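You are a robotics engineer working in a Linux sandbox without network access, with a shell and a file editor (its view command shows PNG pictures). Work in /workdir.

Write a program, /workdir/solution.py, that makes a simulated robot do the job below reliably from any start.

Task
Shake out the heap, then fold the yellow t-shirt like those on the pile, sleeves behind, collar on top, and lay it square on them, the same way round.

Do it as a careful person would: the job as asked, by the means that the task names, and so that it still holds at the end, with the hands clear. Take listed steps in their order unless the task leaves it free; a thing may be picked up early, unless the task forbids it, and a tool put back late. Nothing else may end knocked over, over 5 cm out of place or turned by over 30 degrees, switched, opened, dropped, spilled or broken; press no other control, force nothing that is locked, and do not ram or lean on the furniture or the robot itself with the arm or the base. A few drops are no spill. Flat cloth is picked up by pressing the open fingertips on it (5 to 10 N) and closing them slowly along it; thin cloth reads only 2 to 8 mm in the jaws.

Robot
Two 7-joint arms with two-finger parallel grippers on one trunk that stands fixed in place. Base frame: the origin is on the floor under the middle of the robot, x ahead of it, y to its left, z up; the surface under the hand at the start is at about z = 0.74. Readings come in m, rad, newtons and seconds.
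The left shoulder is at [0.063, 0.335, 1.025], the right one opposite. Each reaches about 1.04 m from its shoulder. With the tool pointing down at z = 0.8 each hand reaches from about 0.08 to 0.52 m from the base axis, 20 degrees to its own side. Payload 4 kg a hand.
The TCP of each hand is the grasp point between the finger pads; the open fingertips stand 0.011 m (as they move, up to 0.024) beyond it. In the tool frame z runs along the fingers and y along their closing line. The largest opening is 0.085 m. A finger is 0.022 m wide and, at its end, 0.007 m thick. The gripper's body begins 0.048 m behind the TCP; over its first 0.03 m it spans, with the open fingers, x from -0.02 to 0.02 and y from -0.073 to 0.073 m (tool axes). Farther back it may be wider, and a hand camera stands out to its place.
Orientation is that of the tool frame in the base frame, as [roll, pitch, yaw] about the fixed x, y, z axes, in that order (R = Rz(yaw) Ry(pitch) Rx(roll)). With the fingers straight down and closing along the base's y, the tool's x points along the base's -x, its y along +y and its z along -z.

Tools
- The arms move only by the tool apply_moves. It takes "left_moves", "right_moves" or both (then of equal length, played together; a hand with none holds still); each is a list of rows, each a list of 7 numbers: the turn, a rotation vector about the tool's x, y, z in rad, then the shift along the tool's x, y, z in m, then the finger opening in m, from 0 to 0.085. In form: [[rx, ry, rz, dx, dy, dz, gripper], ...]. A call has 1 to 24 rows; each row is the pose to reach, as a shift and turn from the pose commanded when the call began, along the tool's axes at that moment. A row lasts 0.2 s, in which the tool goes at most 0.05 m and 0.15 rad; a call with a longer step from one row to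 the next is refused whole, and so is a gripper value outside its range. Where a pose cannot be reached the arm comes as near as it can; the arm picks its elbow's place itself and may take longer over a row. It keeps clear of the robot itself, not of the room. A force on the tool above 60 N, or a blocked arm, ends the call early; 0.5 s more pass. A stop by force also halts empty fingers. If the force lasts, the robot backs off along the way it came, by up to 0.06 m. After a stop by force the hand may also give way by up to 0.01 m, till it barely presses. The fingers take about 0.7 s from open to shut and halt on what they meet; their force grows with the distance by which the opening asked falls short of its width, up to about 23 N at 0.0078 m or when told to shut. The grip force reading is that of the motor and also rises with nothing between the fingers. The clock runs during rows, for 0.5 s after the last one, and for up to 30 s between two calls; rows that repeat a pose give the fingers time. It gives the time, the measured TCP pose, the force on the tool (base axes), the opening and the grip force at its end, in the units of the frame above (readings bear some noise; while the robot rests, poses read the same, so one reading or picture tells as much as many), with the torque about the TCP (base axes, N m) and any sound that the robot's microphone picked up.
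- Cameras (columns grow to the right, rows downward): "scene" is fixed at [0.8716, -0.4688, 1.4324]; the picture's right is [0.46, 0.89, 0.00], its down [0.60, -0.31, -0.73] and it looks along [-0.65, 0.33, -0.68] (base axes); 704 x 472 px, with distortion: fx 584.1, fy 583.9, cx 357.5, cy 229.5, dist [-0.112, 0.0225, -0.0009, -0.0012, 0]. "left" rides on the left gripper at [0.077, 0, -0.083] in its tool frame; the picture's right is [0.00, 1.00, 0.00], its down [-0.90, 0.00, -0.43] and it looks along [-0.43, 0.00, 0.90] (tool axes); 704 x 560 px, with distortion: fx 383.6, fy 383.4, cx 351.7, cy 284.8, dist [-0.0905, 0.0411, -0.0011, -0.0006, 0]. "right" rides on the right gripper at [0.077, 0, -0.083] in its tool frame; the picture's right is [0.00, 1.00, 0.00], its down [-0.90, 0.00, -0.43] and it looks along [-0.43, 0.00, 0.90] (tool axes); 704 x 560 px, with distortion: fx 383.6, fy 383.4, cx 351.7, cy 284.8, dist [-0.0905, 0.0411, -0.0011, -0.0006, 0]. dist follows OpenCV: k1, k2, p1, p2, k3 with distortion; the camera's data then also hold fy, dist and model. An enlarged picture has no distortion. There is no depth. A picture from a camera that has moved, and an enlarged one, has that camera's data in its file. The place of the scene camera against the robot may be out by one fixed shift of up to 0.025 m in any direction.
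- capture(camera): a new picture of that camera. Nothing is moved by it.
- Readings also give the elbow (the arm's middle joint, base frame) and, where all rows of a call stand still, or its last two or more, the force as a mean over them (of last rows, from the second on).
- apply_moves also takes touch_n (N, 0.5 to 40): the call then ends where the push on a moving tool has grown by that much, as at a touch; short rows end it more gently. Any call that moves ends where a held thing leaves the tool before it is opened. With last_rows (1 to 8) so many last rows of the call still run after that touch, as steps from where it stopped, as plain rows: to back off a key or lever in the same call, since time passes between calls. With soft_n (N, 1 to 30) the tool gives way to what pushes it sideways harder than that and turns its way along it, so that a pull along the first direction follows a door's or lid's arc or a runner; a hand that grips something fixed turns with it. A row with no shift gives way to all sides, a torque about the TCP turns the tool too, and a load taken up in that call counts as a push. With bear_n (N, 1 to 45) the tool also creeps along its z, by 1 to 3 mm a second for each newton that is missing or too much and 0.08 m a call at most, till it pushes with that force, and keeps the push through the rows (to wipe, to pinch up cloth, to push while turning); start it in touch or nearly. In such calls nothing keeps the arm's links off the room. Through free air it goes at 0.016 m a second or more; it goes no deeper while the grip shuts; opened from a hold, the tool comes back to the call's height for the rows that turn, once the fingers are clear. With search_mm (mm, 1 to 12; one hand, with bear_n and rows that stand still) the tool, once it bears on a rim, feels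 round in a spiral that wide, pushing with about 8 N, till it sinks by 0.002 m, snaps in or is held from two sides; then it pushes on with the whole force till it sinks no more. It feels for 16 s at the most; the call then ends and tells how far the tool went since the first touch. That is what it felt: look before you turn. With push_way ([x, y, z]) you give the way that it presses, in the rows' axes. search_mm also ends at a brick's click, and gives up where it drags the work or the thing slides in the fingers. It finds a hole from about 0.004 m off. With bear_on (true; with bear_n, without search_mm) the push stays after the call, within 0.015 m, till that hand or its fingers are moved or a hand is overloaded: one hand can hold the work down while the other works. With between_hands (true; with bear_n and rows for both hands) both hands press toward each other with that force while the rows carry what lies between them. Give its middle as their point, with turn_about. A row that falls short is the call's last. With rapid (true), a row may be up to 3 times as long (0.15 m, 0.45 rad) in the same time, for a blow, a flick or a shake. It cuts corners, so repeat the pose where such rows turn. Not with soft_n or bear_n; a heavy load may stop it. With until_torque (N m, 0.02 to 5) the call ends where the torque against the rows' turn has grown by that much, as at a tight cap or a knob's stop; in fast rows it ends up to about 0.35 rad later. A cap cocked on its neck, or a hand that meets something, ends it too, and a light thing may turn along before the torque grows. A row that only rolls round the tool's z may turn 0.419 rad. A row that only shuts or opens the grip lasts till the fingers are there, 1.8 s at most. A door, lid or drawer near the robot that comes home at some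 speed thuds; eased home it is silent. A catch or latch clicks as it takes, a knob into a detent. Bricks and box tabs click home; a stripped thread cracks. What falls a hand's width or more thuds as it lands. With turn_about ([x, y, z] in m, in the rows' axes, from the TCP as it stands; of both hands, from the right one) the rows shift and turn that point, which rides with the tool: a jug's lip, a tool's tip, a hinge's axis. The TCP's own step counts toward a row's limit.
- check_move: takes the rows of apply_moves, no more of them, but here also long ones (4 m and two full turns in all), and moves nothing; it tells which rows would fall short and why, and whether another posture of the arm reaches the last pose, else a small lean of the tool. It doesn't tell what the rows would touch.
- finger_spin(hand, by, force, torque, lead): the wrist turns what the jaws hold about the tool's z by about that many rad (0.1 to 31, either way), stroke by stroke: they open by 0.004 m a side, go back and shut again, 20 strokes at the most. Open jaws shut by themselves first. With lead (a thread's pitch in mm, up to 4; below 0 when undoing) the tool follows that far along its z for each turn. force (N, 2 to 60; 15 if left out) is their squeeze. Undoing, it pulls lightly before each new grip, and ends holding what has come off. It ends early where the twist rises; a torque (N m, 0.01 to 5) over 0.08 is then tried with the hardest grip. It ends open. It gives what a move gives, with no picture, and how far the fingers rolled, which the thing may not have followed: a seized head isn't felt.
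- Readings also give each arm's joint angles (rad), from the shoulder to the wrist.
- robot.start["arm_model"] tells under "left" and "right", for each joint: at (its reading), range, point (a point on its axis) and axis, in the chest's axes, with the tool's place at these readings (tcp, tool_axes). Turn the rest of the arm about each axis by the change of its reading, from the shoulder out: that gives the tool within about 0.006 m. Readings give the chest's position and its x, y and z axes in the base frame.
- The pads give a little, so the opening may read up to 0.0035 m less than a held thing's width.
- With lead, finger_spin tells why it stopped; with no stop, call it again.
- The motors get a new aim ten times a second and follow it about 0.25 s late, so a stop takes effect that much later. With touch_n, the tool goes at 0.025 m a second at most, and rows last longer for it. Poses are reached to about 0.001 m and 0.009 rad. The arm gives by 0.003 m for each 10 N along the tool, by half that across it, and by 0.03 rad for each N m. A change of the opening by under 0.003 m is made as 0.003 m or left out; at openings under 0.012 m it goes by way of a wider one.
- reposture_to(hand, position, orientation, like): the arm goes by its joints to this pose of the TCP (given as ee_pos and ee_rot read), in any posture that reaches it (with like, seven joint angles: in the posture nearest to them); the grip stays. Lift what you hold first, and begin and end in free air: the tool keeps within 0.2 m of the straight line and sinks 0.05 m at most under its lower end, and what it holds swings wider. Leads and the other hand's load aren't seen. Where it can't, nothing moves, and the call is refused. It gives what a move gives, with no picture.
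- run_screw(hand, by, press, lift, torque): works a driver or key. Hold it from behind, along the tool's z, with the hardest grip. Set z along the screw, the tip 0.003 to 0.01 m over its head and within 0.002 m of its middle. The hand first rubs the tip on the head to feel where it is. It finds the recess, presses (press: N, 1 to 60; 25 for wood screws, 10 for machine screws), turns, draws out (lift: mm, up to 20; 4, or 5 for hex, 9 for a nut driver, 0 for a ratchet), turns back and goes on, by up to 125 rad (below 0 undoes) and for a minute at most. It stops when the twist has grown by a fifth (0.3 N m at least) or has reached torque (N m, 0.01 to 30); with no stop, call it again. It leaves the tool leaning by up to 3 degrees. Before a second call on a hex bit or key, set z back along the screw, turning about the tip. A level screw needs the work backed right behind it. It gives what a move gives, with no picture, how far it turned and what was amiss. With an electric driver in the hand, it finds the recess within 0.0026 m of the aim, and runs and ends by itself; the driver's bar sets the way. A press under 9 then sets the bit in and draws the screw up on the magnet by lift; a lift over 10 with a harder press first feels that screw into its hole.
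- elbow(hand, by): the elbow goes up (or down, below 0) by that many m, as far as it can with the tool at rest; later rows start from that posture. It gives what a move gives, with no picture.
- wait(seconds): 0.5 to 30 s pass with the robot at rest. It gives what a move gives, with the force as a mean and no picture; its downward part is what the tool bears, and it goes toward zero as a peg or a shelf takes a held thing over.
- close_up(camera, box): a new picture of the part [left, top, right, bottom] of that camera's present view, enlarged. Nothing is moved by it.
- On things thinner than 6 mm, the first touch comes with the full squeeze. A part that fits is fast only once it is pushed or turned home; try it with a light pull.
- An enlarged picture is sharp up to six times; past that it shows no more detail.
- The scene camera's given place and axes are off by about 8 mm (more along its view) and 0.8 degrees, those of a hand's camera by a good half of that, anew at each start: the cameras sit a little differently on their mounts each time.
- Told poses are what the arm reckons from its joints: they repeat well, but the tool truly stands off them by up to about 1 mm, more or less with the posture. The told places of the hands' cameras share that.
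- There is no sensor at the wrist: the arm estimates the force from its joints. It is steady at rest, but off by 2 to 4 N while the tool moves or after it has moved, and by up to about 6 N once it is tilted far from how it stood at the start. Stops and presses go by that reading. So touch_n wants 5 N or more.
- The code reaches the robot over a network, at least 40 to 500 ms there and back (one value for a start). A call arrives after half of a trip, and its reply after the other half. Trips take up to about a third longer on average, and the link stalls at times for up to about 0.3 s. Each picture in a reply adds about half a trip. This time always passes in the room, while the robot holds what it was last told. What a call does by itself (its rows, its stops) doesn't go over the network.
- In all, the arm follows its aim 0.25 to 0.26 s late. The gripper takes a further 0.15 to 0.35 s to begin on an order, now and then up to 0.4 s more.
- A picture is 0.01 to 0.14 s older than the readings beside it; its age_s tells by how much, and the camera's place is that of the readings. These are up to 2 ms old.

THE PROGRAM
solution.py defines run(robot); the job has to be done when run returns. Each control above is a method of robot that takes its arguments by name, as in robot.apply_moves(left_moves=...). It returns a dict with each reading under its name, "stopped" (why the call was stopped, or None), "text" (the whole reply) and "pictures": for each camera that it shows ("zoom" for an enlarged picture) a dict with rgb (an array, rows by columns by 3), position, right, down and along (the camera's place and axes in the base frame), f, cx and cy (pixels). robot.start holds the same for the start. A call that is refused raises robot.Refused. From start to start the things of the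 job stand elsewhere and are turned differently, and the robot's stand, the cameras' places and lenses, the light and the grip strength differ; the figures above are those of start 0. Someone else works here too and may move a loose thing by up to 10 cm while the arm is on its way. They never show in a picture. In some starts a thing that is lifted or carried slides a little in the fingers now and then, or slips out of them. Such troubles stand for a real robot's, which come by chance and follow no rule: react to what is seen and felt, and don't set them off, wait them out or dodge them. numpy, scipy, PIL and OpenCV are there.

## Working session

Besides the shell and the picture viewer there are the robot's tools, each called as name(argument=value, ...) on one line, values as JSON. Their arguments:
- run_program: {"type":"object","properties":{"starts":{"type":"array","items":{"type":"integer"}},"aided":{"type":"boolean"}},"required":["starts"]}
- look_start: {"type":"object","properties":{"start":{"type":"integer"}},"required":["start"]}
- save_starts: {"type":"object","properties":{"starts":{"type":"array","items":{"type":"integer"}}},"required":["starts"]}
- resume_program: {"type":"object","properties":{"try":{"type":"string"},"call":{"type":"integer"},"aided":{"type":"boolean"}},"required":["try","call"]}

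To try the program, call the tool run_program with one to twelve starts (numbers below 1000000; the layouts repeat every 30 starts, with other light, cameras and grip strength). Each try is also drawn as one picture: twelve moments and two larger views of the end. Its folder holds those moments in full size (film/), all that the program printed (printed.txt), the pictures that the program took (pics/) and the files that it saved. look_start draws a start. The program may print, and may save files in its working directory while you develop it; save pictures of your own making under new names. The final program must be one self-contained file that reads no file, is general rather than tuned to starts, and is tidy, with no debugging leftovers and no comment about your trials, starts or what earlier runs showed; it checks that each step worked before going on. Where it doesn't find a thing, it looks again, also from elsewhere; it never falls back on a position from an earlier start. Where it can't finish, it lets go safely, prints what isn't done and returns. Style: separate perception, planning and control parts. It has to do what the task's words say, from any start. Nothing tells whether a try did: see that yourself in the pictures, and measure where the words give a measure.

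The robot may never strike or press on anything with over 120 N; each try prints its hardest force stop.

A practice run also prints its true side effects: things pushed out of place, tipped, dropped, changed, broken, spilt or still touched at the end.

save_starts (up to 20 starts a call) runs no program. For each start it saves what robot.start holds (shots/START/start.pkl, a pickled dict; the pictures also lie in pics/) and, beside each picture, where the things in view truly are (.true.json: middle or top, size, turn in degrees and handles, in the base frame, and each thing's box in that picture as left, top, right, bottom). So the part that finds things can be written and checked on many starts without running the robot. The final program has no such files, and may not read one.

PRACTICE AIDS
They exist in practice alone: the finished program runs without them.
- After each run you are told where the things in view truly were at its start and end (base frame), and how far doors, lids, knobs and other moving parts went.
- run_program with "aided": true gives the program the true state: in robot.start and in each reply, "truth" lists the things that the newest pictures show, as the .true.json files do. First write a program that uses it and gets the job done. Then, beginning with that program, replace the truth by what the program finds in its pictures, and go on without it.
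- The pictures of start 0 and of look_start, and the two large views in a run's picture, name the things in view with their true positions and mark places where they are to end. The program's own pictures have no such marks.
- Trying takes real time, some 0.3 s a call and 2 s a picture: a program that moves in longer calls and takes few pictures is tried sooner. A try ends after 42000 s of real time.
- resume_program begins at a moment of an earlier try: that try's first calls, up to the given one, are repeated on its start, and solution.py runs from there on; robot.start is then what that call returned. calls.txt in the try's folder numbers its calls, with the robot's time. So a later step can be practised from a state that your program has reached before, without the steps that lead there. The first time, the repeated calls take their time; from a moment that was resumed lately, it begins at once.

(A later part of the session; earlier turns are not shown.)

View /workdir/pics/o.png

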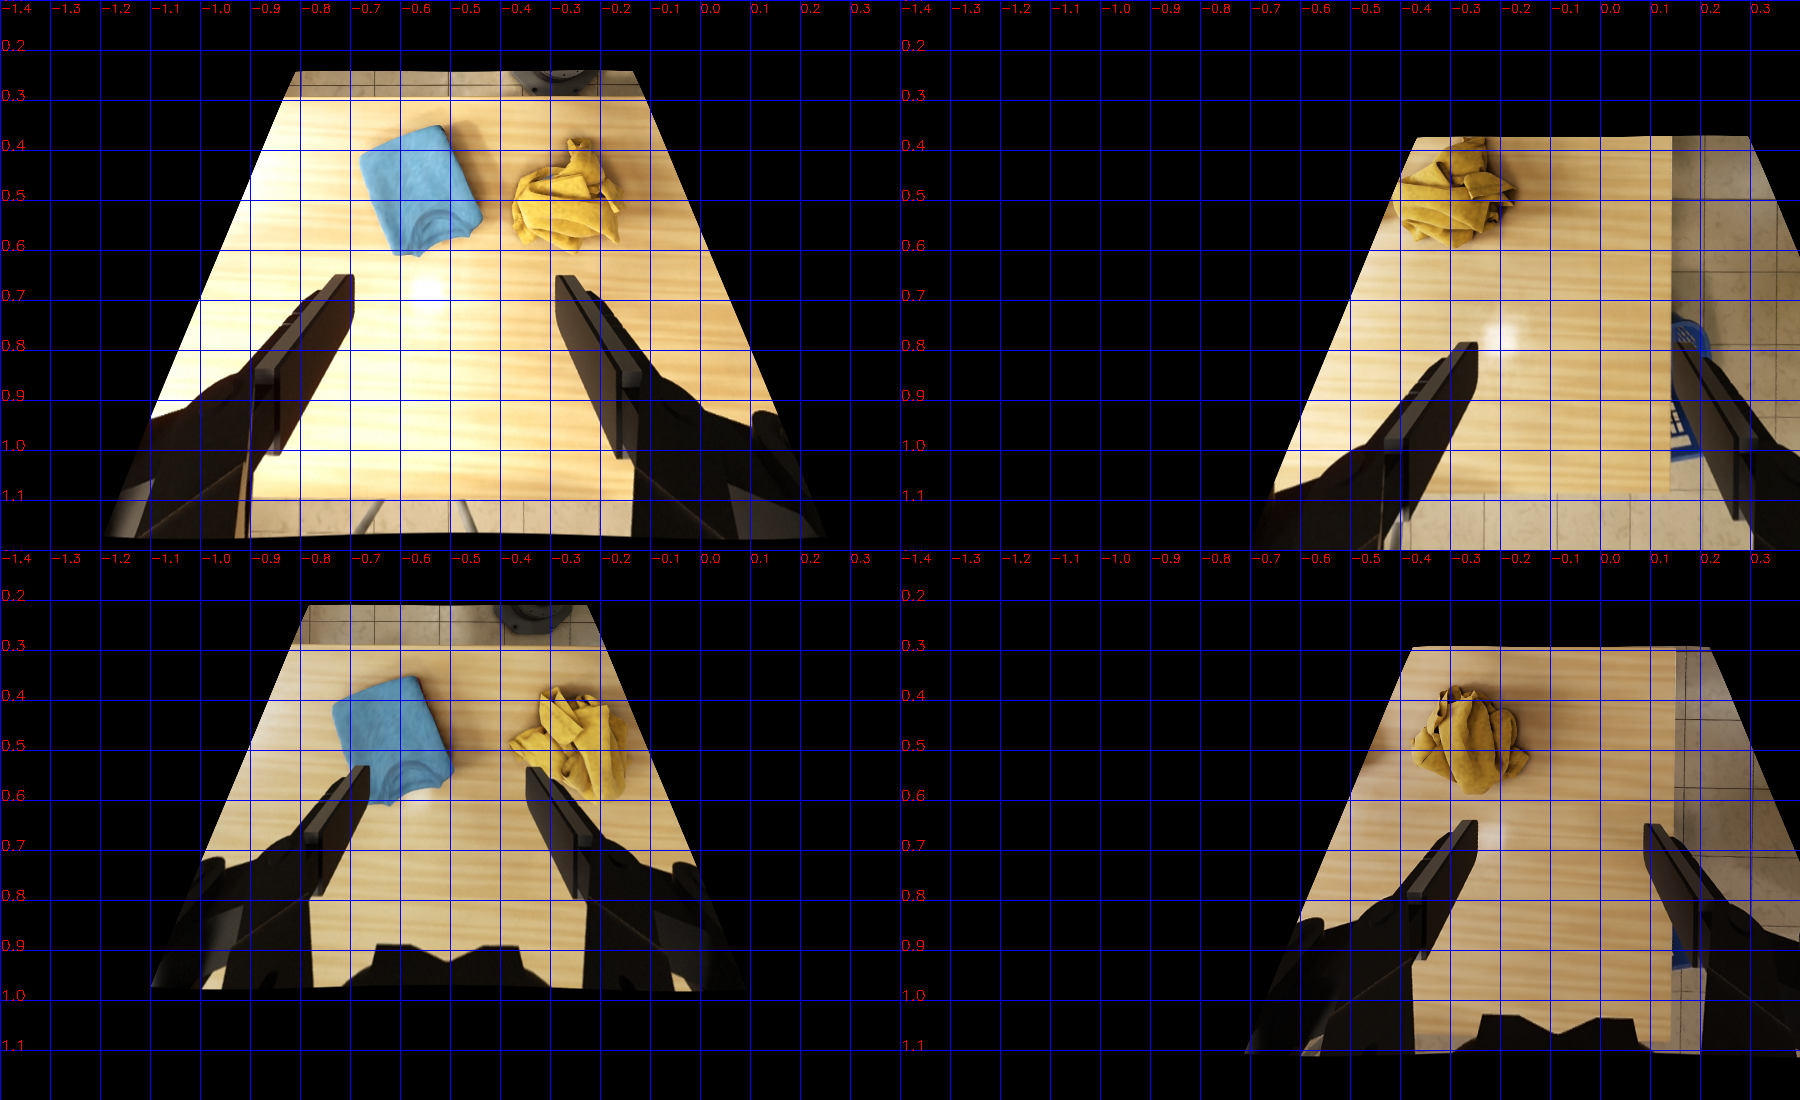

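run_program(starts=[0], aided=true)

```text
start 0: the program ran to its end; ended at 19 s after 8 calls; force stops 0; side effects: child tee is still touched; picture: runs/003_start0/film.png
truly, at the start (base frame, m): yellow t-shirt middle [0.49, -0.274, 0.768], its own corners (two of the hem, then the upper outer ends) [[0.552, -0.294, 0.742], [0.526, -0.206, 0.742], [0.497, -0.178, 0.741], [0.532, -0.358, 0.741]], the middle of its top edge [0.391, -0.25, 0.742], 20% lying open; folded blue t-shirt middle [0.473, -0.551, 0.771], turned -68.0 degrees; folded red t-shirt middle [0.483, -0.553, 0.75], turned -70.0 degrees
truly, at the end (base frame, m): yellow t-shirt middle [0.559, -0.148, 1.249], its own corners (two of the hem, then the upper outer ends) [[0.647, -0.112, 1.272], [0.602, -0.104, 1.347], [0.491, -0.172, 1.145], [0.566, -0.243, 1.084]], the middle of its top edge [0.578, -0.095, 1.094], 12% lying open
[0.873, -6.283]
chest position: [0.0001, -0.0002, 1.0247]
chest axes: [[1.0, 0.0, 0.0], [0.0, 1.0, 0.0], [0.0, 0.0, 1.0]] ['stopped', 'text', 't', 'left_ee_pos', 'left_ee_rot', 'left_ft_force', 'left_torque', 'left_gripper_width', 'left_finger_force', 'left_joint angles', 'left_elbow', 'right_ee_pos', 'right_ee_rot', 'right_ft_force', 'right_torque', 'right_gripper_width', 'right_finger_force', 'right_joint angles', 'right_elbow', "left joints allow a turn about the tool's z of", "right joints allow a turn about the tool's z of", 'chest position', 'chest axes', 'truth', 'pictures'] []
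grab: t=7.6 real=56 stop=None l p=[0.499, 0.1, 1.15] F=[-0.5, 0.6, -0.6] w=0.0853 r p=[0.49, -0.28, 0.79] F=[0.7, 1.1, 3.4] w=0.0099
lift: t=12.7 real=107 stop=None l p=[0.499, 0.1, 1.15] F=[-0.6, -0.4, -0.5] w=0.0853 r p=[0.521, -0.148, 1.398] F=[-1.1, -2.8, 0.4] w=0.0096
t: 12.7
left_ee_pos: [0.4993, 0.1002, 1.1495]
left_ee_rot: [-3.138, 0.0, -3.138]
left_ft_force: [-0.6, -0.4, -0.5]
left_torque: [0.05, -0.07, -0.04]
left_gripper_width: 0.0853
left_finger_force: 0.1
left_joint angles: [0.328, 0.478, -0.302, 0.92, 0.138, 1.759, 2.567]
left_elbow: [0.244, 0.274, 1.399]
right_ee_pos: [0.521, -0.1478, 1.3981]
right_ee_rot: [2.882, 1.101, -3.142]
right_ft_force: [-1.1, -2.8, 0.4]
right_torque: [0.17, 0.11, 0.27]
right_gripper_width: 0.0096
right_finger_force: 20.6
right_joint angles: [2.243, 0.405, 2.473, 1.473, -0.766, 0.965, -2.763]
right_elbow: [-0.0318, -0.1871, 1.4101]
right joints allow a turn about the tool's z of: [0.524, -6.283]
chest position: [0.0001, -0.0002, 1.0247]
chest axes: [[1.0, 0.0, 0.0], [0.0, 1.0, 0.0], [0.0, 0.0, 1.0]]
snap 1 scene  real=109 [{'own_corners': [[0.649, -0.114, 1.273], [0.603, -0.105, 1.347], [0.492, -0.166, 1.144], [0.568, -0.235, 1.082]], 'neck': [0.584, -0.091, 1.096], 'lies_open': 0.12}]
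look: t=16.4 real=143 stop=None l p=[0.451, 0.25, 1.15] F=[-0.4, -2.5, 0.1] w=0.0853 r p=[0.521, -0.148, 1.398] F=[-1.2, -2.4, -0.1] w=0.0096
snap 2 left  real=146 [{'own_corners': [[0.647, -0.113, 1.271], [0.602, -0.104, 1.346], [0.491, -0.172, 1.145], [0.567, -0.244, 1.085]], 'neck': [0.578, -0.096, 1.094], 'lies_open': 0.12}]
wait: t=19.2 real=169 stop=None l p=[0.451, 0.25, 1.151] F=[-0.3, -2.5, 0.1] w=0.0853 r p=[0.521, -0.148, 1.398] F=[-1.2, -2.4, -0.1] w=0.0096
snap 3 left  real=171 [{'own_corners': [[0.647, -0.112, 1.272], [0.602, -0.104, 1.347], [0.491, -0.172, 1.145], [0.566, -0.243, 1.084]], 'neck': [0.579, -0.095, 1.094], 'lies_open': 0.12}]
```

View /workdir/runs/003_start0/film.png

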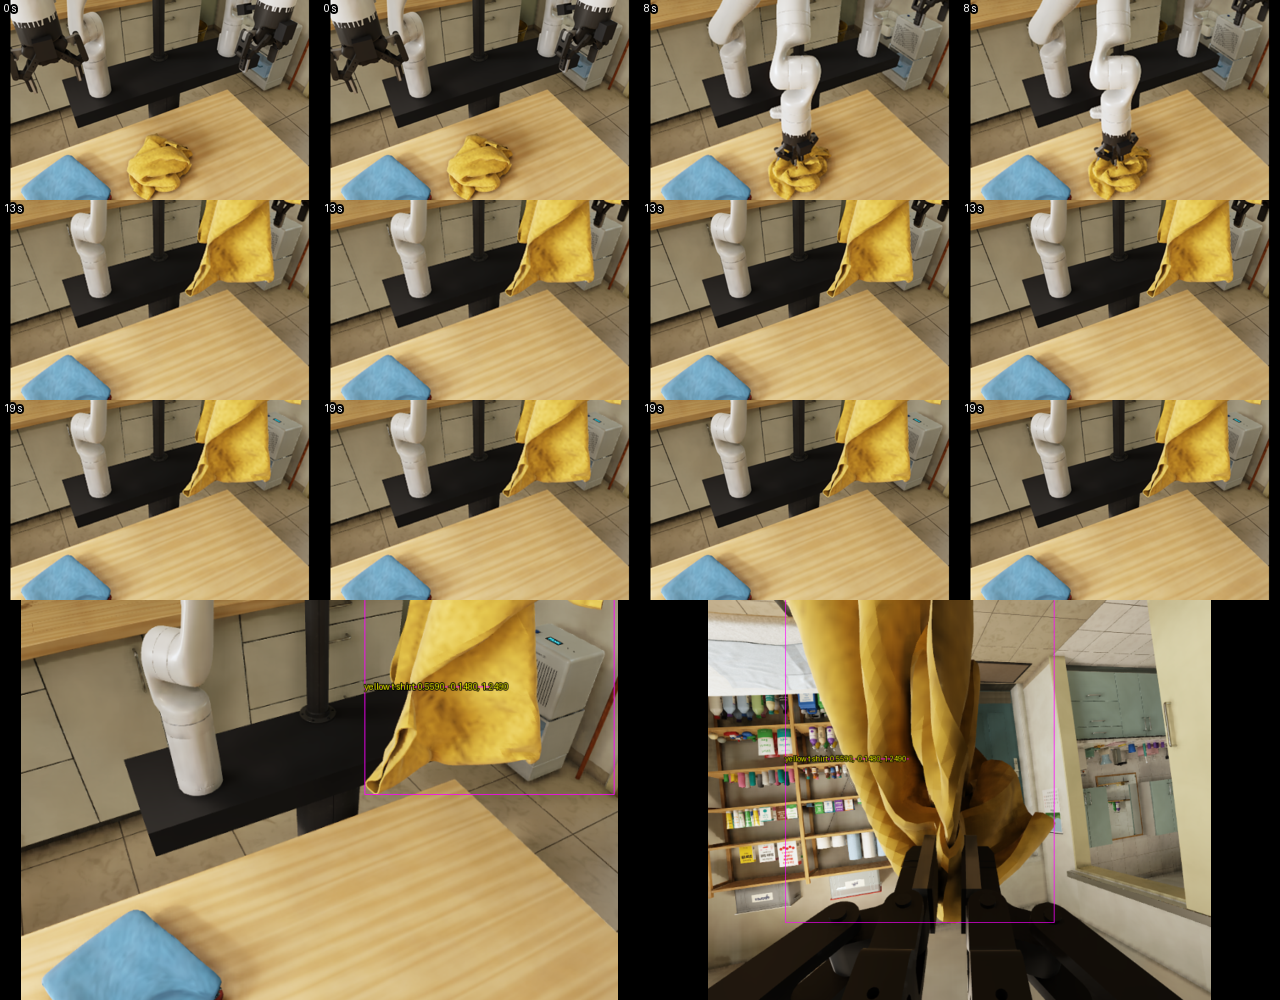

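```bash
cd /workdir; ls -R runs/003_start0; cat runs/003_start0/calls.txt | cut -c1-200; head -5 runs/003_start0/printed.txt | cut -c1-1500
```

```text
runs/003_start0:
calls.txt
film
film.png
pics
printed.txt
s001_scene_.pkl
s002_left_.pkl
s003_left_.pkl
solution.py

runs/003_start0/film:
00_0s.png
01_0s.png
02_8s.png
03_8s.png
04_13s.png
05_13s.png
06_13s.png
07_13s.png
08_19s.png
09_19s.png
10_19s.png
11_19s.png

runs/003_start0/pics:
000_left.json
000_left.png
000_right.json
000_right.png
000_scene.json
000_scene.png
006_scene.json
006_scene.png
008_left.json
008_left.png
011_left.json
011_left.png
1 2.8 s apply_moves
2 7.6 s apply_moves
3 12.7 s apply_moves
4 12.9 s capture
5 16.4 s apply_moves
6 16.5 s capture
7 19.2 s wait
8 19.3 s capture
[{'name': 'yellow t-shirt', 'centre': [0.49, -0.274, 0.768], 'corners': [[0.509, -0.164, 0.751], [0.375, -0.223, 0.747], [0.482, -0.374, 0.777], [0.578, -0.355, 0.752]], 'top_z': 0.813, 'own_corners': [[0.552, -0.294, 0.742], [0.526, -0.206, 0.742], [0.497, -0.178, 0.741], [0.532, -0.358, 0.741]], 'lies_open': 0.2, 'neck': [0.391, -0.25, 0.742]}, {'name': 'folded blue t-shirt', 'centre': [0.473, -0.551, 0.771], 'size': [0.189, 0.229, 0.021], 'yaw': -68.0, 'tilt': 0, 'foot_top_z': [0.761, 0.782]}, {'name': 'folded red t-shirt', 'centre': [0.483, -0.553, 0.75], 'size': [0.189, 0.229, 0.021], 'yaw': -70.0, 'tilt': 0, 'foot_top_z': [0.738, 0.762]}]
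over: t=2.8 real=2 stop=None l p=[0.499, 0.1, 1.15] F=[-0.3, 0.4, -1.2] w=0.0853 r p=[0.49, -0.281, 0.87] F=[1.1, -0.2, 0.4] w=0.0603
t: 2.8
left_ee_pos: [0.4993, 0.1002, 1.1495]
left_ee_rot: [-3.138, 0.0, -3.138]
```

View /workdir/runs/003_start0/pics/011_left.png

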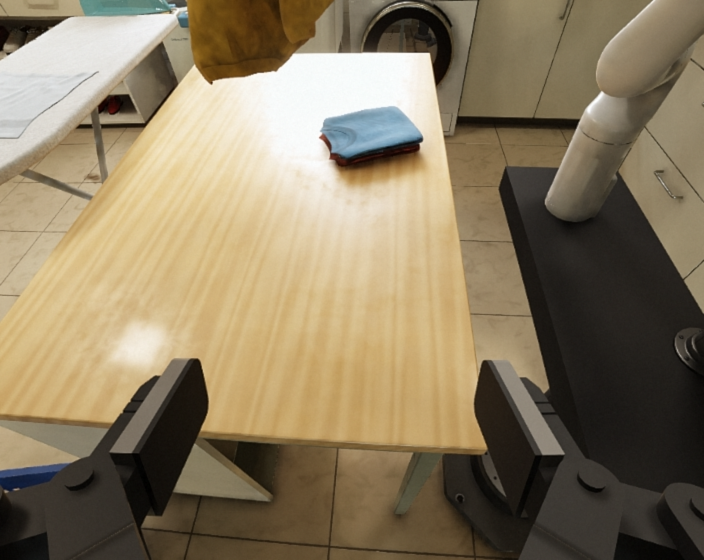

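View /workdir/runs/003_start0/pics/006_scene.png

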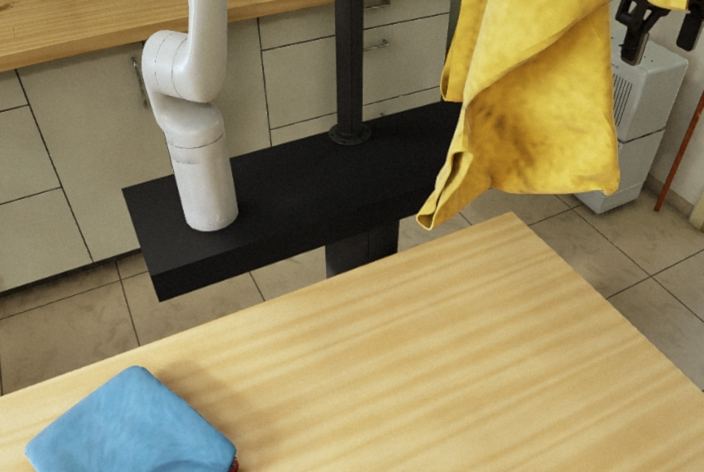

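run_program(starts=[0,1,2,7,9,13], aided=true)

```text
start 0: the program ran to its end; ended at 68 s after 28 calls; force stops 0; side effects: none; picture: runs/004_start0/film.png
truly, at the start (base frame, m): yellow t-shirt middle [0.49, -0.274, 0.768], its own corners (two of the hem, then the upper outer ends) [[0.552, -0.294, 0.742], [0.526, -0.206, 0.742], [0.497, -0.178, 0.741], [0.532, -0.358, 0.741]], the middle of its top edge [0.391, -0.25, 0.742], 20% lying open; folded blue t-shirt middle [0.473, -0.551, 0.771], turned -68.0 degrees; folded red t-shirt middle [0.483, -0.553, 0.75], turned -70.0 degrees
truly, at the end (base frame, m): yellow t-shirt middle [0.433, -0.148, 0.756], its own corners (two of the hem, then the upper outer ends) [[0.538, -0.192, 0.742], [0.34, -0.342, 0.742], [0.396, -0.308, 0.765], [0.396, 0.11, 0.752]], the middle of its top edge [0.504, -0.101, 0.76], 35% lying open
1.472
snap 6 right near real=462
take: t=39.5 real=573 stop=None l p=[0.54, -0.101, 1.45, 0.702, -1.0, -0.958] F=[-1.9, -0.5, -0.8] w=0.0023 r p=[0.549, -0.159, 1.015, 0.318, 1.183, 1.306] F=[0.9, -3.0, 2.8] w=0.0035
      T [[0.51, -0.088, 1.162], [0.545, -0.167, 0.992], [0.556, -0.136, 1.02], [0.542, -0.098, 1.424]] [0.602, -0.117, 1.245] 0.13 1.472
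swap: t=45.3 real=674 stop=None l p=[0.5, 0.181, 0.951, 0.32, -1.178, -1.308] F=[-1.0, -2.1, 0.7] w=0.0853 r p=[0.54, -0.099, 1.45, 0.704, 0.996, 0.96] F=[-0.9, -3.5, 0.9] w=0.0032
      T [[0.543, -0.118, 1.237], [0.533, -0.107, 1.427], [0.554, -0.08, 1.455], [0.52, -0.05, 1.0]] [0.597, -0.005, 1.245] 0.11 1.476
snap 7 left hang real=677
snap 8 scene hang real=681
LOWEST 3 [0.214 0.025 0.024 0.453]
near: t=47.9 real=712 stop=None l p=[0.492, 0.042, 1.054, 0.318, -1.181, -1.307] F=[-0.5, -2.2, 0.1] w=0.0853 r p=[0.539, -0.099, 1.45, 0.702, 0.998, 0.962] F=[-0.3, -3.6, 0.4] w=0.0032
      T [[0.543, -0.118, 1.237], [0.533, -0.107, 1.427], [0.554, -0.08, 1.455], [0.516, -0.046, 1.001]] [0.598, -0.005, 1.244] 0.11 1.476
snap 9 left near real=716
take: t=52.8 real=777 stop=None l p=[0.516, -0.049, 1.021, 0.314, -1.181, -1.312] F=[-0.6, -2.9, -1.7] w=0.0035 r p=[0.539, -0.099, 1.45, 0.702, 0.998, 0.962] F=[-0.2, -3.8, -0.2] w=0.0032
      T [[0.543, -0.119, 1.237], [0.533, -0.107, 1.427], [0.554, -0.08, 1.455], [0.518, -0.06, 1.002]] [0.568, 0.01, 1.245] 0.11 1.476
stretch: t=55.7 real=809 stop=None l p=[0.62, 0.086, 1.2, 0.149, -0.856, -1.396] F=[-0.7, -1.9, 0.7] w=0.0035 r p=[0.62, -0.326, 1.199, 0.151, 0.86, 1.391] F=[0.3, -2.7, 1.8] w=0.0032
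      T [[0.607, -0.187, 1.0], [0.617, -0.343, 1.182], [0.625, -0.302, 1.195], [0.621, 0.083, 1.178]] [0.691, -0.099, 1.106] 0.28 1.227
snap 10 scene stretch real=811
snap 11 left stretch real=814
lay: t=61.3 real=861 stop=None l p=[0.381, 0.086, 0.791, 0.14, -0.777, -1.397] F=[-0.3, -1.7, 0.4] w=0.0505 r p=[0.381, -0.327, 0.79, 0.137, 0.775, 1.397] F=[-0.3, -1.7, 2.6] w=0.0499
      T [[0.538, -0.192, 0.742], [0.368, -0.346, 0.796], [0.407, -0.308, 0.783], [0.401, 0.102, 0.774]] [0.504, -0.1, 0.76] 0.34 0.816
up: t=67.3 real=879 stop=None l p=[0.4, 0.3, 1.0, 0.179, -0.296, -1.044] F=[0.0, 0.7, -0.6] w=0.0505 r p=[0.539, -0.168, 1.279, 0.409, 0.152, 0.354] F=[-0.8, -1.4, -0.5] w=0.0499
      T [[0.538, -0.192, 0.742], [0.34, -0.342, 0.742], [0.396, -0.308, 0.765], [0.396, 0.11, 0.752]] [0.504, -0.101, 0.76] 0.35 0.795
snap 12 right top real=880
snap 13 right zoom real=881

start 1: the program ran to its end; ended at 62 s after 28 calls; force stops 0; side effects: none; picture: runs/004_start1/film.png
truly, at the start (base frame, m): yellow t-shirt middle [0.471, -0.276, 0.768], its own corners (two of the hem, then the upper outer ends) [[0.419, -0.316, 0.742], [0.506, -0.344, 0.742], [0.546, -0.336, 0.741], [0.378, -0.263, 0.741]], the middle of its top edge [0.547, -0.208, 0.742], 20% lying open; folded blue t-shirt middle [0.503, -0.609, 0.771], turned -88.0 degrees
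truly, at the end (base frame, m): yellow t-shirt middle [0.416, -0.148, 0.748], its own corners (two of the hem, then the upper outer ends) [[0.479, -0.11, 0.764], [0.386, -0.35, 0.75], [0.586, -0.285, 0.75], [0.366, 0.085, 0.746]], the middle of its top edge [0.532, -0.031, 0.742], 62% lying open
.462] 0.1 1.475
snap 6 right near real=469
take: t=35.6 real=528 stop=None l p=[0.54, -0.101, 1.449, 0.694, -1.003, -0.965] F=[-2.1, -7.0, 3.7] w=0.0032 r p=[0.53, -0.156, 1.06, 0.313, 1.183, 1.313] F=[-2.4, 1.7, 1.7] w=0.0029
      T [[0.561, -0.179, 1.144], [0.533, -0.145, 1.042], [0.625, -0.145, 1.279], [0.558, -0.124, 1.432]] [0.53, -0.088, 1.462] 0.1 1.475
swap: t=41.2 real=623 stop=None l p=[0.5, 0.18, 0.95, 0.322, -1.18, -1.306] F=[0.6, -5.7, 3.0] w=0.0851 r p=[0.542, -0.099, 1.45, 0.704, 0.997, 0.954] F=[-1.4, 0.1, -1.9] w=0.0029
      T [[0.555, -0.124, 1.202], [0.549, -0.09, 1.432], [0.505, -0.054, 1.17], [0.607, -0.033, 1.002]] [0.482, -0.084, 1.061] 0.11 1.473
snap 7 left hang real=628
snap 8 scene hang real=633
LOWEST 3 [0.247 0.022 0.288 0.458]
near: t=43.9 real=666 stop=None l p=[0.57, 0.022, 1.052, 0.316, -1.178, -1.308] F=[0.5, -6.4, 4.3] w=0.0851 r p=[0.542, -0.1, 1.45, 0.702, 0.998, 0.955] F=[-1.7, 1.3, 0.6] w=0.0029
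      T [[0.546, -0.129, 1.204], [0.549, -0.09, 1.432], [0.499, -0.052, 1.169], [0.602, -0.051, 0.999]] [0.462, -0.095, 1.064] 0.11 1.473
snap 9 left near real=671
take: t=47.0 real=720 stop=None l p=[0.602, -0.053, 1.019, 0.312, -1.179, -1.309] F=[-2.6, -3.5, 4.6] w=0.0023 r p=[0.541, -0.099, 1.45, 0.704, 0.997, 0.954] F=[-3.4, 0.2, 0.5] w=0.0029
      T [[0.553, -0.127, 1.203], [0.549, -0.09, 1.431], [0.505, -0.053, 1.169], [0.604, -0.059, 0.998]] [0.471, -0.09, 1.062] 0.11 1.473
stretch: t=49.9 real=768 stop=None l p=[0.62, 0.089, 1.2, 0.151, -0.859, -1.396] F=[-0.5, -4.5, 2.3] w=0.0023 r p=[0.62, -0.329, 1.2, 0.152, 0.861, 1.397] F=[-1.1, 2.5, -0.7] w=0.0023
      T [[0.651, -0.084, 1.06], [0.622, -0.325, 1.179], [0.587, -0.255, 0.932], [0.62, 0.09, 1.178]] [0.581, -0.008, 1.003] 0.21 1.225
snap 10 scene stretch real=772
snap 11 left stretch real=777
lay: t=56.1 real=833 stop=None l p=[0.381, 0.089, 0.79, 0.143, -0.774, -1.399] F=[0.6, -2.9, 3.0] w=0.0497 r p=[0.379, -0.329, 0.79, 0.132, 0.775, 1.401] F=[0.2, 0.0, 0.4] w=0.0504
      T [[0.498, -0.09, 0.766], [0.381, -0.324, 0.78], [0.599, -0.261, 0.75], [0.374, 0.101, 0.776]] [0.53, -0.011, 0.742] 0.56 0.814
up: t=61.1 real=845 stop=None l p=[0.401, 0.3, 1.0, 0.17, -0.3, -1.041] F=[-0.8, -2.2, 2.6] w=0.0497 r p=[0.541, -0.171, 1.279, 0.408, 0.146, 0.348] F=[-0.4, -0.4, -1.6] w=0.0508
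      T [[0.479, -0.11, 0.764], [0.386, -0.35, 0.75], [0.586, -0.285, 0.75], [0.366, 0.085, 0.746]] [0.532, -0.031, 0.742] 0.62 0.783
snap 12 right top real=846
snap 13 right zoom real=847

start 2: the program ran to its end; ended at 79 s after 28 calls; force stops 0; side effects: none; picture: runs/004_start2/film.png
truly, at the start (base frame, m): yellow t-shirt middle [0.485, -0.261, 0.768], its own corners (two of the hem, then the upper outer ends) [[0.51, -0.2, 0.742], [0.42, -0.219, 0.742], [0.39, -0.246, 0.741], [0.572, -0.226, 0.741]], the middle of its top edge [0.453, -0.357, 0.742], 20% lying open; folded blue t-shirt middle [0.528, -0.525, 0.771], turned -96.0 degrees; folded red t-shirt middle [0.535, -0.536, 0.75], turned -98.0 degrees
truly, at the end (base frame, m): yellow t-shirt middle [0.474, -0.126, 0.748], its own corners (two of the hem, then the upper outer ends) [[0.555, -0.154, 0.742], [0.365, -0.355, 0.742], [0.663, -0.265, 0.745], [0.406, 0.103, 0.741]], the middle of its top edge [0.593, -0.013, 0.742], 64% lying open
.095, 1.244] 0.12 1.471
snap 6 right near real=610
take: t=48.1 real=717 stop=None l p=[0.541, -0.1, 1.45, 0.701, -1.003, -0.954] F=[1.1, 0.7, 1.6] w=0.003 r p=[0.492, -0.134, 1.011, 0.314, 1.177, 1.311] F=[-2.0, 2.1, -2.8] w=0.0033
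      T [[0.602, -0.12, 1.16], [0.491, -0.134, 0.992], [0.579, -0.145, 1.024], [0.551, -0.113, 1.431]] [0.595, -0.099, 1.243] 0.13 1.471
swap: t=53.9 real=788 stop=None l p=[0.501, 0.181, 0.951, 0.312, -1.174, -1.311] F=[1.6, 0.7, 0.5] w=0.0851 r p=[0.54, -0.101, 1.45, 0.701, 1.001, 0.957] F=[-1.8, 2.7, -2.2] w=0.0033
      T [[0.565, -0.147, 1.206], [0.539, -0.101, 1.431], [0.582, -0.141, 1.17], [0.546, -0.009, 0.999]] [0.508, -0.131, 1.085] 0.13 1.471
snap 7 left hang real=792
snap 8 scene hang real=797
LOWEST 3 [0.249 0.02  0.285 0.46 ]
near: t=57.2 real=815 stop=None l p=[0.54, 0.076, 1.052, 0.321, -1.184, -1.307] F=[0.6, 1.5, 1.6] w=0.0851 r p=[0.54, -0.101, 1.45, 0.701, 1.001, 0.957] F=[-2.0, 3.0, -3.1] w=0.0033
      T [[0.568, -0.145, 1.205], [0.539, -0.101, 1.43], [0.585, -0.138, 1.17], [0.556, -0.003, 1.0]] [0.511, -0.129, 1.084] 0.13 1.471
snap 9 left near real=817
take: t=62.7 real=857 stop=None l p=[0.55, -0.006, 1.02, 0.313, -1.179, -1.312] F=[-0.5, 1.8, 2.0] w=0.0022 r p=[0.54, -0.101, 1.45, 0.701, 1.001, 0.957] F=[-1.1, 2.3, -2.3] w=0.0033
      T [[0.569, -0.144, 1.205], [0.539, -0.101, 1.43], [0.586, -0.137, 1.17], [0.553, -0.017, 0.999]] [0.513, -0.128, 1.083] 0.13 1.471
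stretch: t=65.7 real=884 stop=None l p=[0.619, 0.09, 1.2, 0.157, -0.857, -1.392] F=[0.5, 0.3, 0.4] w=0.0022 r p=[0.62, -0.33, 1.2, 0.151, 0.865, 1.397] F=[-0.8, 1.8, -0.6] w=0.0033
      T [[0.617, -0.137, 0.986], [0.618, -0.336, 1.182], [0.633, -0.26, 0.922], [0.62, 0.087, 1.176]] [0.628, -0.01, 0.992] 0.21 1.226
snap 10 scene stretch real=888
snap 11 left stretch real=894
lay: t=72.5 real=940 stop=None l p=[0.38, 0.09, 0.79, 0.132, -0.776, -1.401] F=[1.4, 1.6, 1.6] w=0.05 r p=[0.38, -0.332, 0.79, 0.137, 0.77, 1.395] F=[-1.0, 2.4, -1.0] w=0.0503
      T [[0.555, -0.154, 0.742], [0.357, -0.343, 0.77], [0.663, -0.265, 0.745], [0.406, 0.095, 0.758]] [0.593, -0.013, 0.742] 0.62 0.801
up: t=77.5 real=951 stop=None l p=[0.4, 0.301, 1.0, 0.173, -0.303, -1.046] F=[-0.3, -0.5, -0.8] w=0.05 r p=[0.54, -0.17, 1.28, 0.409, 0.15, 0.347] F=[0.0, 0.4, -0.1] w=0.0503
      T [[0.555, -0.154, 0.742], [0.365, -0.355, 0.742], [0.663, -0.265, 0.745], [0.406, 0.103, 0.741]] [0.593, -0.013, 0.742] 0.64 0.777
snap 12 right top real=952
snap 13 right zoom real=953

start 7: the program ran to its end; ended at 69 s after 28 calls; force stops 0; side effects: none; picture: runs/004_start7/film.png
truly, at the start (base frame, m): yellow t-shirt middle [0.469, -0.283, 0.767], its own corners (two of the hem, then the upper outer ends) [[0.466, -0.293, 0.741], [0.506, -0.251, 0.741], [0.535, -0.222, 0.742], [0.405, -0.348, 0.741]], the middle of its top edge [0.574, -0.263, 0.743], 24% lying open; folded blue t-shirt middle [0.498, -0.611, 0.771], turned -62.0 degrees; folded red t-shirt middle [0.507, -0.615, 0.75], turned -63.0 degrees
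truly, at the end (base frame, m): yellow t-shirt middle [0.384, -0.169, 0.763], its own corners (two of the hem, then the upper outer ends) [[0.535, -0.06, 0.744], [0.376, 0.017, 0.742], [0.348, -0.237, 0.752], [0.387, -0.215, 0.749]], the middle of its top edge [0.397, -0.293, 0.741], 34% lying open
ap 6 right near real=594
take: t=41.0 real=687 stop=None l p=[0.541, -0.1, 1.45, 0.702, -1.005, -0.962] F=[-0.1, -1.9, -1.8] w=0.0032 r p=[0.551, -0.101, 1.151, 0.317, 1.181, 1.312] F=[-1.2, -2.8, 2.6] w=0.0092
      T [[0.559, -0.122, 1.435], [0.529, -0.077, 1.476], [0.548, -0.099, 1.14], [0.56, -0.075, 1.135]] [0.539, -0.111, 1.057] 0.07 1.481
swap: t=46.7 real=816 stop=None l p=[0.496, 0.182, 0.952, 0.318, -1.173, -1.303] F=[-0.2, -1.3, 0.5] w=0.0852 r p=[0.54, -0.099, 1.451, 0.703, 1.002, 0.958] F=[0.1, -2.1, 1.3] w=0.0088
      T [[0.588, 0.008, 1.228], [0.505, -0.009, 1.21], [0.539, -0.096, 1.439], [0.558, -0.077, 1.434]] [0.524, -0.112, 1.361] 0.12 1.498
snap 7 left hang real=821
snap 8 scene hang real=827
LOWEST 1 [0.247 0.256 0.012 0.032]
near: t=50.5 real=875 stop=None l p=[0.487, 0.054, 1.258, 0.318, -1.18, -1.307] F=[0.5, -1.7, 0.8] w=0.0852 r p=[0.54, -0.1, 1.451, 0.703, 1.002, 0.958] F=[-0.9, -1.3, 2.4] w=0.0088
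      T [[0.588, -0.013, 1.224], [0.507, -0.028, 1.207], [0.539, -0.096, 1.439], [0.558, -0.078, 1.434]] [0.525, -0.112, 1.36] 0.1 1.498
snap 9 left near real=879
take: t=55.0 real=940 stop=None l p=[0.508, -0.032, 1.227, 0.309, -1.182, -1.314] F=[1.2, -1.2, 0.2] w=0.004 r p=[0.54, -0.1, 1.451, 0.703, 1.002, 0.958] F=[-1.0, -1.2, 2.4] w=0.0088
      T [[0.583, -0.018, 1.221], [0.506, -0.028, 1.213], [0.539, -0.096, 1.439], [0.558, -0.078, 1.434]] [0.525, -0.112, 1.36] 0.1 1.498
stretch: t=57.7 real=981 stop=None l p=[0.62, -0.012, 1.2, 0.156, -0.857, -1.394] F=[-0.4, -1.9, -0.6] w=0.004 r p=[0.62, -0.228, 1.2, 0.151, 0.857, 1.395] F=[0.4, -1.0, 3.6] w=0.0088
      T [[0.632, -0.058, 1.014], [0.618, -0.003, 1.189], [0.616, -0.23, 1.189], [0.625, -0.208, 1.175]] [0.612, -0.274, 1.121] 0.18 1.254
snap 10 scene stretch real=987
snap 11 left stretch real=992
lay: t=63.5 real=1076 stop=None l p=[0.38, -0.013, 0.791, 0.141, -0.778, -1.395] F=[0.0, -2.5, -0.1] w=0.0496 r p=[0.379, -0.228, 0.79, 0.135, 0.771, 1.396] F=[-0.2, -1.4, 2.5] w=0.05
      T [[0.535, -0.06, 0.744], [0.359, 0.002, 0.784], [0.359, -0.233, 0.775], [0.386, -0.212, 0.757]] [0.392, -0.288, 0.741] 0.31 0.836
up: t=68.0 real=1101 stop=None l p=[0.402, 0.3, 1.001, 0.173, -0.302, -1.05] F=[-0.2, -0.2, 0.5] w=0.0496 r p=[0.54, -0.171, 1.28, 0.402, 0.149, 0.346] F=[-0.9, -1.2, 0.2] w=0.05
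      T [[0.535, -0.06, 0.744], [0.376, 0.017, 0.742], [0.348, -0.237, 0.752], [0.387, -0.215, 0.749]] [0.397, -0.293, 0.741] 0.34 0.821
snap 12 right top real=1102
snap 13 right zoom real=1103

start 9: the program ran to its end; ended at 72 s after 28 calls; force stops 0; side effects: none; picture: runs/004_start9/film.png
truly, at the start (base frame, m): yellow t-shirt middle [0.494, -0.261, 0.767], its own corners (two of the hem, then the upper outer ends) [[0.5, -0.252, 0.741], [0.449, -0.281, 0.741], [0.413, -0.299, 0.742], [0.575, -0.218, 0.741]], the middle of its top edge [0.388, -0.248, 0.743], 24% lying open; folded blue t-shirt middle [0.533, -0.588, 0.771], turned -113.0 degrees; folded red t-shirt middle [0.537, -0.592, 0.75], turned -115.0 degrees
truly, at the end (base frame, m): yellow t-shirt middle [0.347, -0.15, 0.76], its own corners (two of the hem, then the upper outer ends) [[0.348, 0.048, 0.745], [0.38, 0.012, 0.741], [0.397, -0.181, 0.75], [0.317, -0.258, 0.762]], the middle of its top edge [0.41, -0.264, 0.747], 29% lying open
9 1.474
snap 6 right near real=593
take: t=40.8 real=706 stop=None l p=[0.539, -0.1, 1.45, 0.705, -0.999, -0.957] F=[2.1, 0.8, 0.7] w=0.0052 r p=[0.557, -0.06, 1.174, 0.316, 1.18, 1.309] F=[1.9, -0.2, -0.2] w=0.0096
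      T [[0.566, -0.126, 1.436], [0.536, -0.099, 1.428], [0.572, 0.012, 1.179], [0.552, -0.085, 1.169]] [0.549, -0.045, 1.082] 0.07 1.474
swap: t=46.3 real=847 stop=None l p=[0.501, 0.18, 0.95, 0.321, -1.18, -1.305] F=[-1.2, 0.3, 1.9] w=0.0852 r p=[0.54, -0.099, 1.45, 0.703, 0.994, 0.957] F=[1.5, 1.1, 0.5] w=0.0092
      T [[0.494, -0.038, 1.237], [0.507, -0.058, 1.229], [0.588, -0.068, 1.42], [0.525, -0.122, 1.446]] [0.539, -0.083, 1.359] 0.09 1.506
snap 7 left hang real=852
snap 8 scene hang real=859
LOWEST 1 [0.229 0.23  0.065 0.027]
near: t=50.2 real=918 stop=None l p=[0.48, 0.041, 1.283, 0.315, -1.181, -1.314] F=[0.5, 0.6, 2.4] w=0.0852 r p=[0.54, -0.099, 1.45, 0.703, 0.994, 0.957] F=[1.2, -0.1, -0.1] w=0.0092
      T [[0.491, -0.033, 1.238], [0.504, -0.052, 1.229], [0.588, -0.068, 1.42], [0.525, -0.122, 1.446]] [0.538, -0.083, 1.359] 0.1 1.506
snap 9 left near real=923
take: t=58.0 real=1070 stop=None l p=[0.506, -0.057, 1.249, 0.309, -1.181, -1.316] F=[-0.3, 1.0, 1.7] w=0.006 r p=[0.54, -0.099, 1.45, 0.703, 0.994, 0.957] F=[0.5, -0.7, 0.1] w=0.0092
      T [[0.498, -0.036, 1.235], [0.505, -0.049, 1.235], [0.588, -0.068, 1.42], [0.526, -0.122, 1.446]] [0.538, -0.083, 1.359] 0.08 1.506
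stretch: t=60.7 real=1131 stop=None l p=[0.619, -0.025, 1.199, 0.154, -0.859, -1.393] F=[-0.5, 0.1, 1.3] w=0.0064 r p=[0.62, -0.215, 1.2, 0.157, 0.859, 1.396] F=[1.3, -0.6, -0.9] w=0.0092
      T [[0.612, 0.0, 1.193], [0.617, -0.013, 1.188], [0.647, -0.178, 1.152], [0.617, -0.242, 1.204]] [0.607, -0.231, 1.109] 0.18 1.261
snap 10 scene stretch real=1136
snap 11 left stretch real=1143
lay: t=66.3 real=1233 stop=None l p=[0.38, -0.025, 0.792, 0.139, -0.775, -1.392] F=[1.3, 1.0, 1.7] w=0.0496 r p=[0.378, -0.215, 0.791, 0.126, 0.777, 1.402] F=[1.2, -0.1, -1.9] w=0.05
      T [[0.372, -0.004, 0.778], [0.372, -0.014, 0.767], [0.411, -0.181, 0.741], [0.377, -0.24, 0.794]] [0.406, -0.236, 0.742] 0.2 0.844
up: t=71.5 real=1258 stop=None l p=[0.401, 0.299, 1.0, 0.171, -0.304, -1.052] F=[0.1, 0.5, 1.4] w=0.0496 r p=[0.539, -0.172, 1.28, 0.409, 0.153, 0.35] F=[-0.7, 0.0, 0.1] w=0.05
      T [[0.348, 0.048, 0.745], [0.38, 0.012, 0.741], [0.397, -0.181, 0.75], [0.317, -0.258, 0.762]] [0.41, -0.264, 0.747] 0.29 0.81
snap 12 right top real=1260
snap 13 right zoom real=1261

start 13: the program ran to its end; ended at 83 s after 28 calls; force stops 0; side effects: none; picture: runs/004_start13/film.png
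truly, at the start (base frame, m): yellow t-shirt middle [0.463, -0.274, 0.767], its own corners (two of the hem, then the upper outer ends) [[0.455, -0.281, 0.741], [0.513, -0.27, 0.741], [0.552, -0.264, 0.742], [0.373, -0.289, 0.741]], the middle of its top edge [0.56, -0.32, 0.743], 24% lying open; folded blue t-shirt middle [0.536, -0.548, 0.771], turned -95.0 degrees; folded red t-shirt middle [0.543, -0.559, 0.75], turned -97.0 degrees
truly, at the end (base frame, m): yellow t-shirt middle [0.462, -0.101, 0.746], its own corners (two of the hem, then the upper outer ends) [[0.361, 0.151, 0.743], [0.552, -0.054, 0.757], [0.39, -0.347, 0.741], [0.644, 0.033, 0.75]], the middle of its top edge [0.582, -0.22, 0.742], 66% lying open
 1.049] 0.1 1.475
snap 6 right near real=615
take: t=47.6 real=704 stop=None l p=[0.539, -0.099, 1.45, 0.702, -1.004, -0.957] F=[-2.1, -1.6, -0.1] w=0.0029 r p=[0.558, -0.183, 1.024, 0.305, 1.187, 1.315] F=[-1.7, 1.4, -0.4] w=0.0029
      T [[0.549, -0.114, 1.428], [0.542, -0.047, 1.257], [0.563, -0.162, 1.005], [0.555, -0.101, 1.134]] [0.529, -0.096, 1.05] 0.1 1.475
swap: t=53.8 real=777 stop=None l p=[0.5, 0.182, 0.952, 0.316, -1.178, -1.309] F=[-0.3, 0.9, 0.1] w=0.0851 r p=[0.54, -0.102, 1.451, 0.711, 1.0, 0.95] F=[-2.5, 0.6, 0.1] w=0.0029
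      T [[0.487, -0.089, 0.974], [0.456, -0.053, 1.144], [0.552, -0.084, 1.431], [0.539, -0.011, 1.002]] [0.584, -0.112, 1.229] 0.11 1.47
snap 7 left hang real=783
snap 8 scene hang real=788
LOWEST 0 [0.48  0.323 0.029 0.459]
near: t=58.0 real=807 stop=None l p=[0.465, 0.017, 1.028, 0.316, -1.178, -1.309] F=[-1.5, 0.1, 0.7] w=0.0851 r p=[0.539, -0.102, 1.451, 0.711, 1.0, 0.95] F=[-2.2, 1.4, -0.2] w=0.0029
      T [[0.494, -0.07, 0.974], [0.462, -0.059, 1.142], [0.552, -0.084, 1.431], [0.551, -0.013, 1.001]] [0.577, -0.12, 1.23] 0.1 1.47
snap 9 left near real=811
take: t=63.3 real=846 stop=None l p=[0.495, -0.074, 0.993, 0.318, -1.178, -1.308] F=[-2.1, -0.2, -0.2] w=0.0029 r p=[0.539, -0.102, 1.45, 0.708, 1.002, 0.951] F=[-1.8, 0.7, -0.1] w=0.0029
      T [[0.486, -0.062, 0.969], [0.465, -0.044, 1.142], [0.552, -0.084, 1.431], [0.562, -0.013, 1.001]] [0.578, -0.118, 1.229] 0.1 1.469
stretch: t=66.9 real=876 stop=None l p=[0.619, 0.1, 1.2, 0.147, -0.858, -1.4] F=[-1.2, 0.2, -0.8] w=0.0029 r p=[0.621, -0.341, 1.2, 0.151, 0.856, 1.403] F=[-0.9, 1.1, 0.4] w=0.0029
      T [[0.612, 0.12, 1.183], [0.657, -0.052, 1.012], [0.623, -0.328, 1.174], [0.611, 0.032, 0.908]] [0.61, -0.218, 0.982] 0.19 1.235
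snap 10 scene stretch real=880
snap 11 left stretch real=886
lay: t=74.1 real=930 stop=None l p=[0.381, 0.098, 0.789, 0.142, -0.778, -1.392] F=[-2.1, 1.0, 0.4] w=0.0504 r p=[0.379, -0.339, 0.791, 0.141, 0.776, 1.39] F=[-1.0, 1.3, 0.4] w=0.05
      T [[0.36, 0.122, 0.78], [0.554, -0.054, 0.757], [0.392, -0.346, 0.741], [0.645, 0.032, 0.751]] [0.582, -0.22, 0.742] 0.63 0.817
up: t=81.0 real=946 stop=None l p=[0.4, 0.299, 1.0, 0.175, -0.304, -1.049] F=[-1.7, 0.2, 1.2] w=0.0504 r p=[0.541, -0.17, 1.279, 0.408, 0.15, 0.356] F=[-1.1, 1.4, 1.1] w=0.05
      T [[0.361, 0.151, 0.743], [0.552, -0.054, 0.757], [0.39, -0.347, 0.741], [0.644, 0.033, 0.75]] [0.582, -0.22, 0.742] 0.66 0.774
snap 12 right top real=947
snap 13 right zoom real=948
```

```bash
cd /workdir; tail -8 /tmp/load.txt; pkill -f loadavg; cat > dev/mont.py <<'E'
import sys,glob,pickle,cv2,numpy as np,os
def load(f):
    if f.endswith('.pkl'): return pickle.load(open(f,'rb'))['pic']['rgb'][...,::-1].copy()
    return cv2.imread(f)
def mont(ims,cols,w,out='/workdir/pics/m.png',names=None):
    o=[]
    for i,m in enumerate(ims):
        m=cv2.resize(m,(w,int(m.shape[0]*w/m.shape[1])),interpolation=cv2.INTER_AREA)
        if m.ndim==2: m=cv2.cvtColor(m,cv2.COLOR_GRAY2BGR)
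        if names: cv2.putText(m,names[i],(3,14),0,.45,(0,0,0),3); cv2.putText(m,names[i],(3,14),0,.45,(255,255,255),1)
        o.append(m)
    while len(o)%cols: o.append(np.zeros((1,w,3),np.uint8))
    rows=[]
    for r in range(0,len(o),cols):
        H=max(m.shape[0] for m in o[r:r+cols]); rows.append(np.hstack([np.pad(m,((0,H-m.shape[0]),(0,0),(0,0))) for m in o[r:r+cols]]))
    cv2.imwrite(out,np.vstack(rows))
if __name__=='__main__':
    fs=[f for p in sys.argv[4:] for f in sorted(glob.glob(p))]
    mont([load(f) for f in fs],int(sys.argv[2]),int(sys.argv[3]),'/workdir/pics/'+sys.argv[1]+'.png',[f.replace('runs/','').replace('_start','/').rsplit('.',1)[0] for f in fs])
E
python3 dev/mont.py m 3 600 'runs/004*/s013*'; python3 dev/mont.py m2 6 320 'runs/004*/s001*' 'runs/004*/s004*'  'runs/004*/s009*' 'runs/004*/s010*'; grep -h LOWEST runs/004*/printed.txt; cut -c1-50 runs/004_start13/printed.txt | grep -v ' T ' | head -30
```

```text
06:18:18
0.00 0.00 0.00 2/134 1349
06:19:18
0.00 0.00 0.00 2/132 1352
06:20:18
0.00 0.00 0.00 2/133 1356
06:21:18
0.32 0.09 0.03 2/130 1489
LOWEST 3 [0.219 0.127 0.311 0.378]
LOWEST 1 [0.291 0.461 0.431 0.026]
LOWEST 3 [0.214 0.025 0.024 0.453]
LOWEST 3 [0.192 0.1   0.249 0.374]
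LOWEST 1 [0.315 0.414 0.195 0.034]
LOWEST 3 [0.247 0.022 0.288 0.458]
LOWEST 0 [0.282 0.269 0.126 0.22 ]
LOWEST 2 [0.028 0.2   0.456 0.316]
LOWEST 0 [0.48  0.323 0.029 0.459]
LOWEST 3 [0.192 0.113 0.164 0.323]
LOWEST 1 [0.296 0.462 0.428 0.025]
LOWEST 3 [0.249 0.02  0.285 0.46 ]
LOWEST 0 [0.282 0.267 0.128 0.203]
LOWEST 3 [0.032 0.038 0.315 0.318]
LOWEST 1 [0.247 0.256 0.012 0.032]
LOWEST 1 [0.227 0.226 0.102 0.211]
LOWEST 2 [0.04  0.022 0.299 0.301]
LOWEST 1 [0.229 0.23  0.065 0.027]
turn: t=3.3 real=2 stop=None l p=[0.499, 0.15, 1.1
over: t=6.3 real=4 stop=None l p=[0.5, 0.181, 0.95
grab: t=12.9 real=134 stop=None l p=[0.5, 0.181, 0
lift: t=17.9 real=232 stop=None l p=[0.5, 0.181, 0
snap 1 left hang real=246
snap 2 scene hang real=263
LOWEST 0 [0.282 0.269 0.126 0.22 ]
near: t=22.6 real=321 stop=None l p=[0.501, -0.023
snap 3 left near real=329
take: t=31.1 real=471 stop=None l p=[0.524, -0.115
swap: t=36.6 real=563 stop=None l p=[0.539, -0.099
snap 4 right hang real=571
snap 5 scene hang real=582
LOWEST 2 [0.028 0.2   0.456 0.316]
near: t=40.0 real=607 stop=None l p=[0.539, -0.099
snap 6 right near real=615
take: t=47.6 real=704 stop=None l p=[0.539, -0.099
swap: t=53.8 real=777 stop=None l p=[0.5, 0.182, 0
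snap 7 left hang real=783
snap 8 scene hang real=788
LOWEST 0 [0.48  0.323 0.029 0.459]
near: t=58.0 real=807 stop=None l p=[0.465, 0.017,
snap 9 left near real=811
take: t=63.3 real=846 stop=None l p=[0.495, -0.074
stretch: t=66.9 real=876 stop=None l p=[0.619, 0.1
snap 10 scene stretch real=880
snap 11 left stretch real=886
lay: t=74.1 real=930 stop=None l p=[0.381, 0.098, 
up: t=81.0 real=946 stop=None l p=[0.4, 0.299, 1.0
snap 12 right top real=947
```

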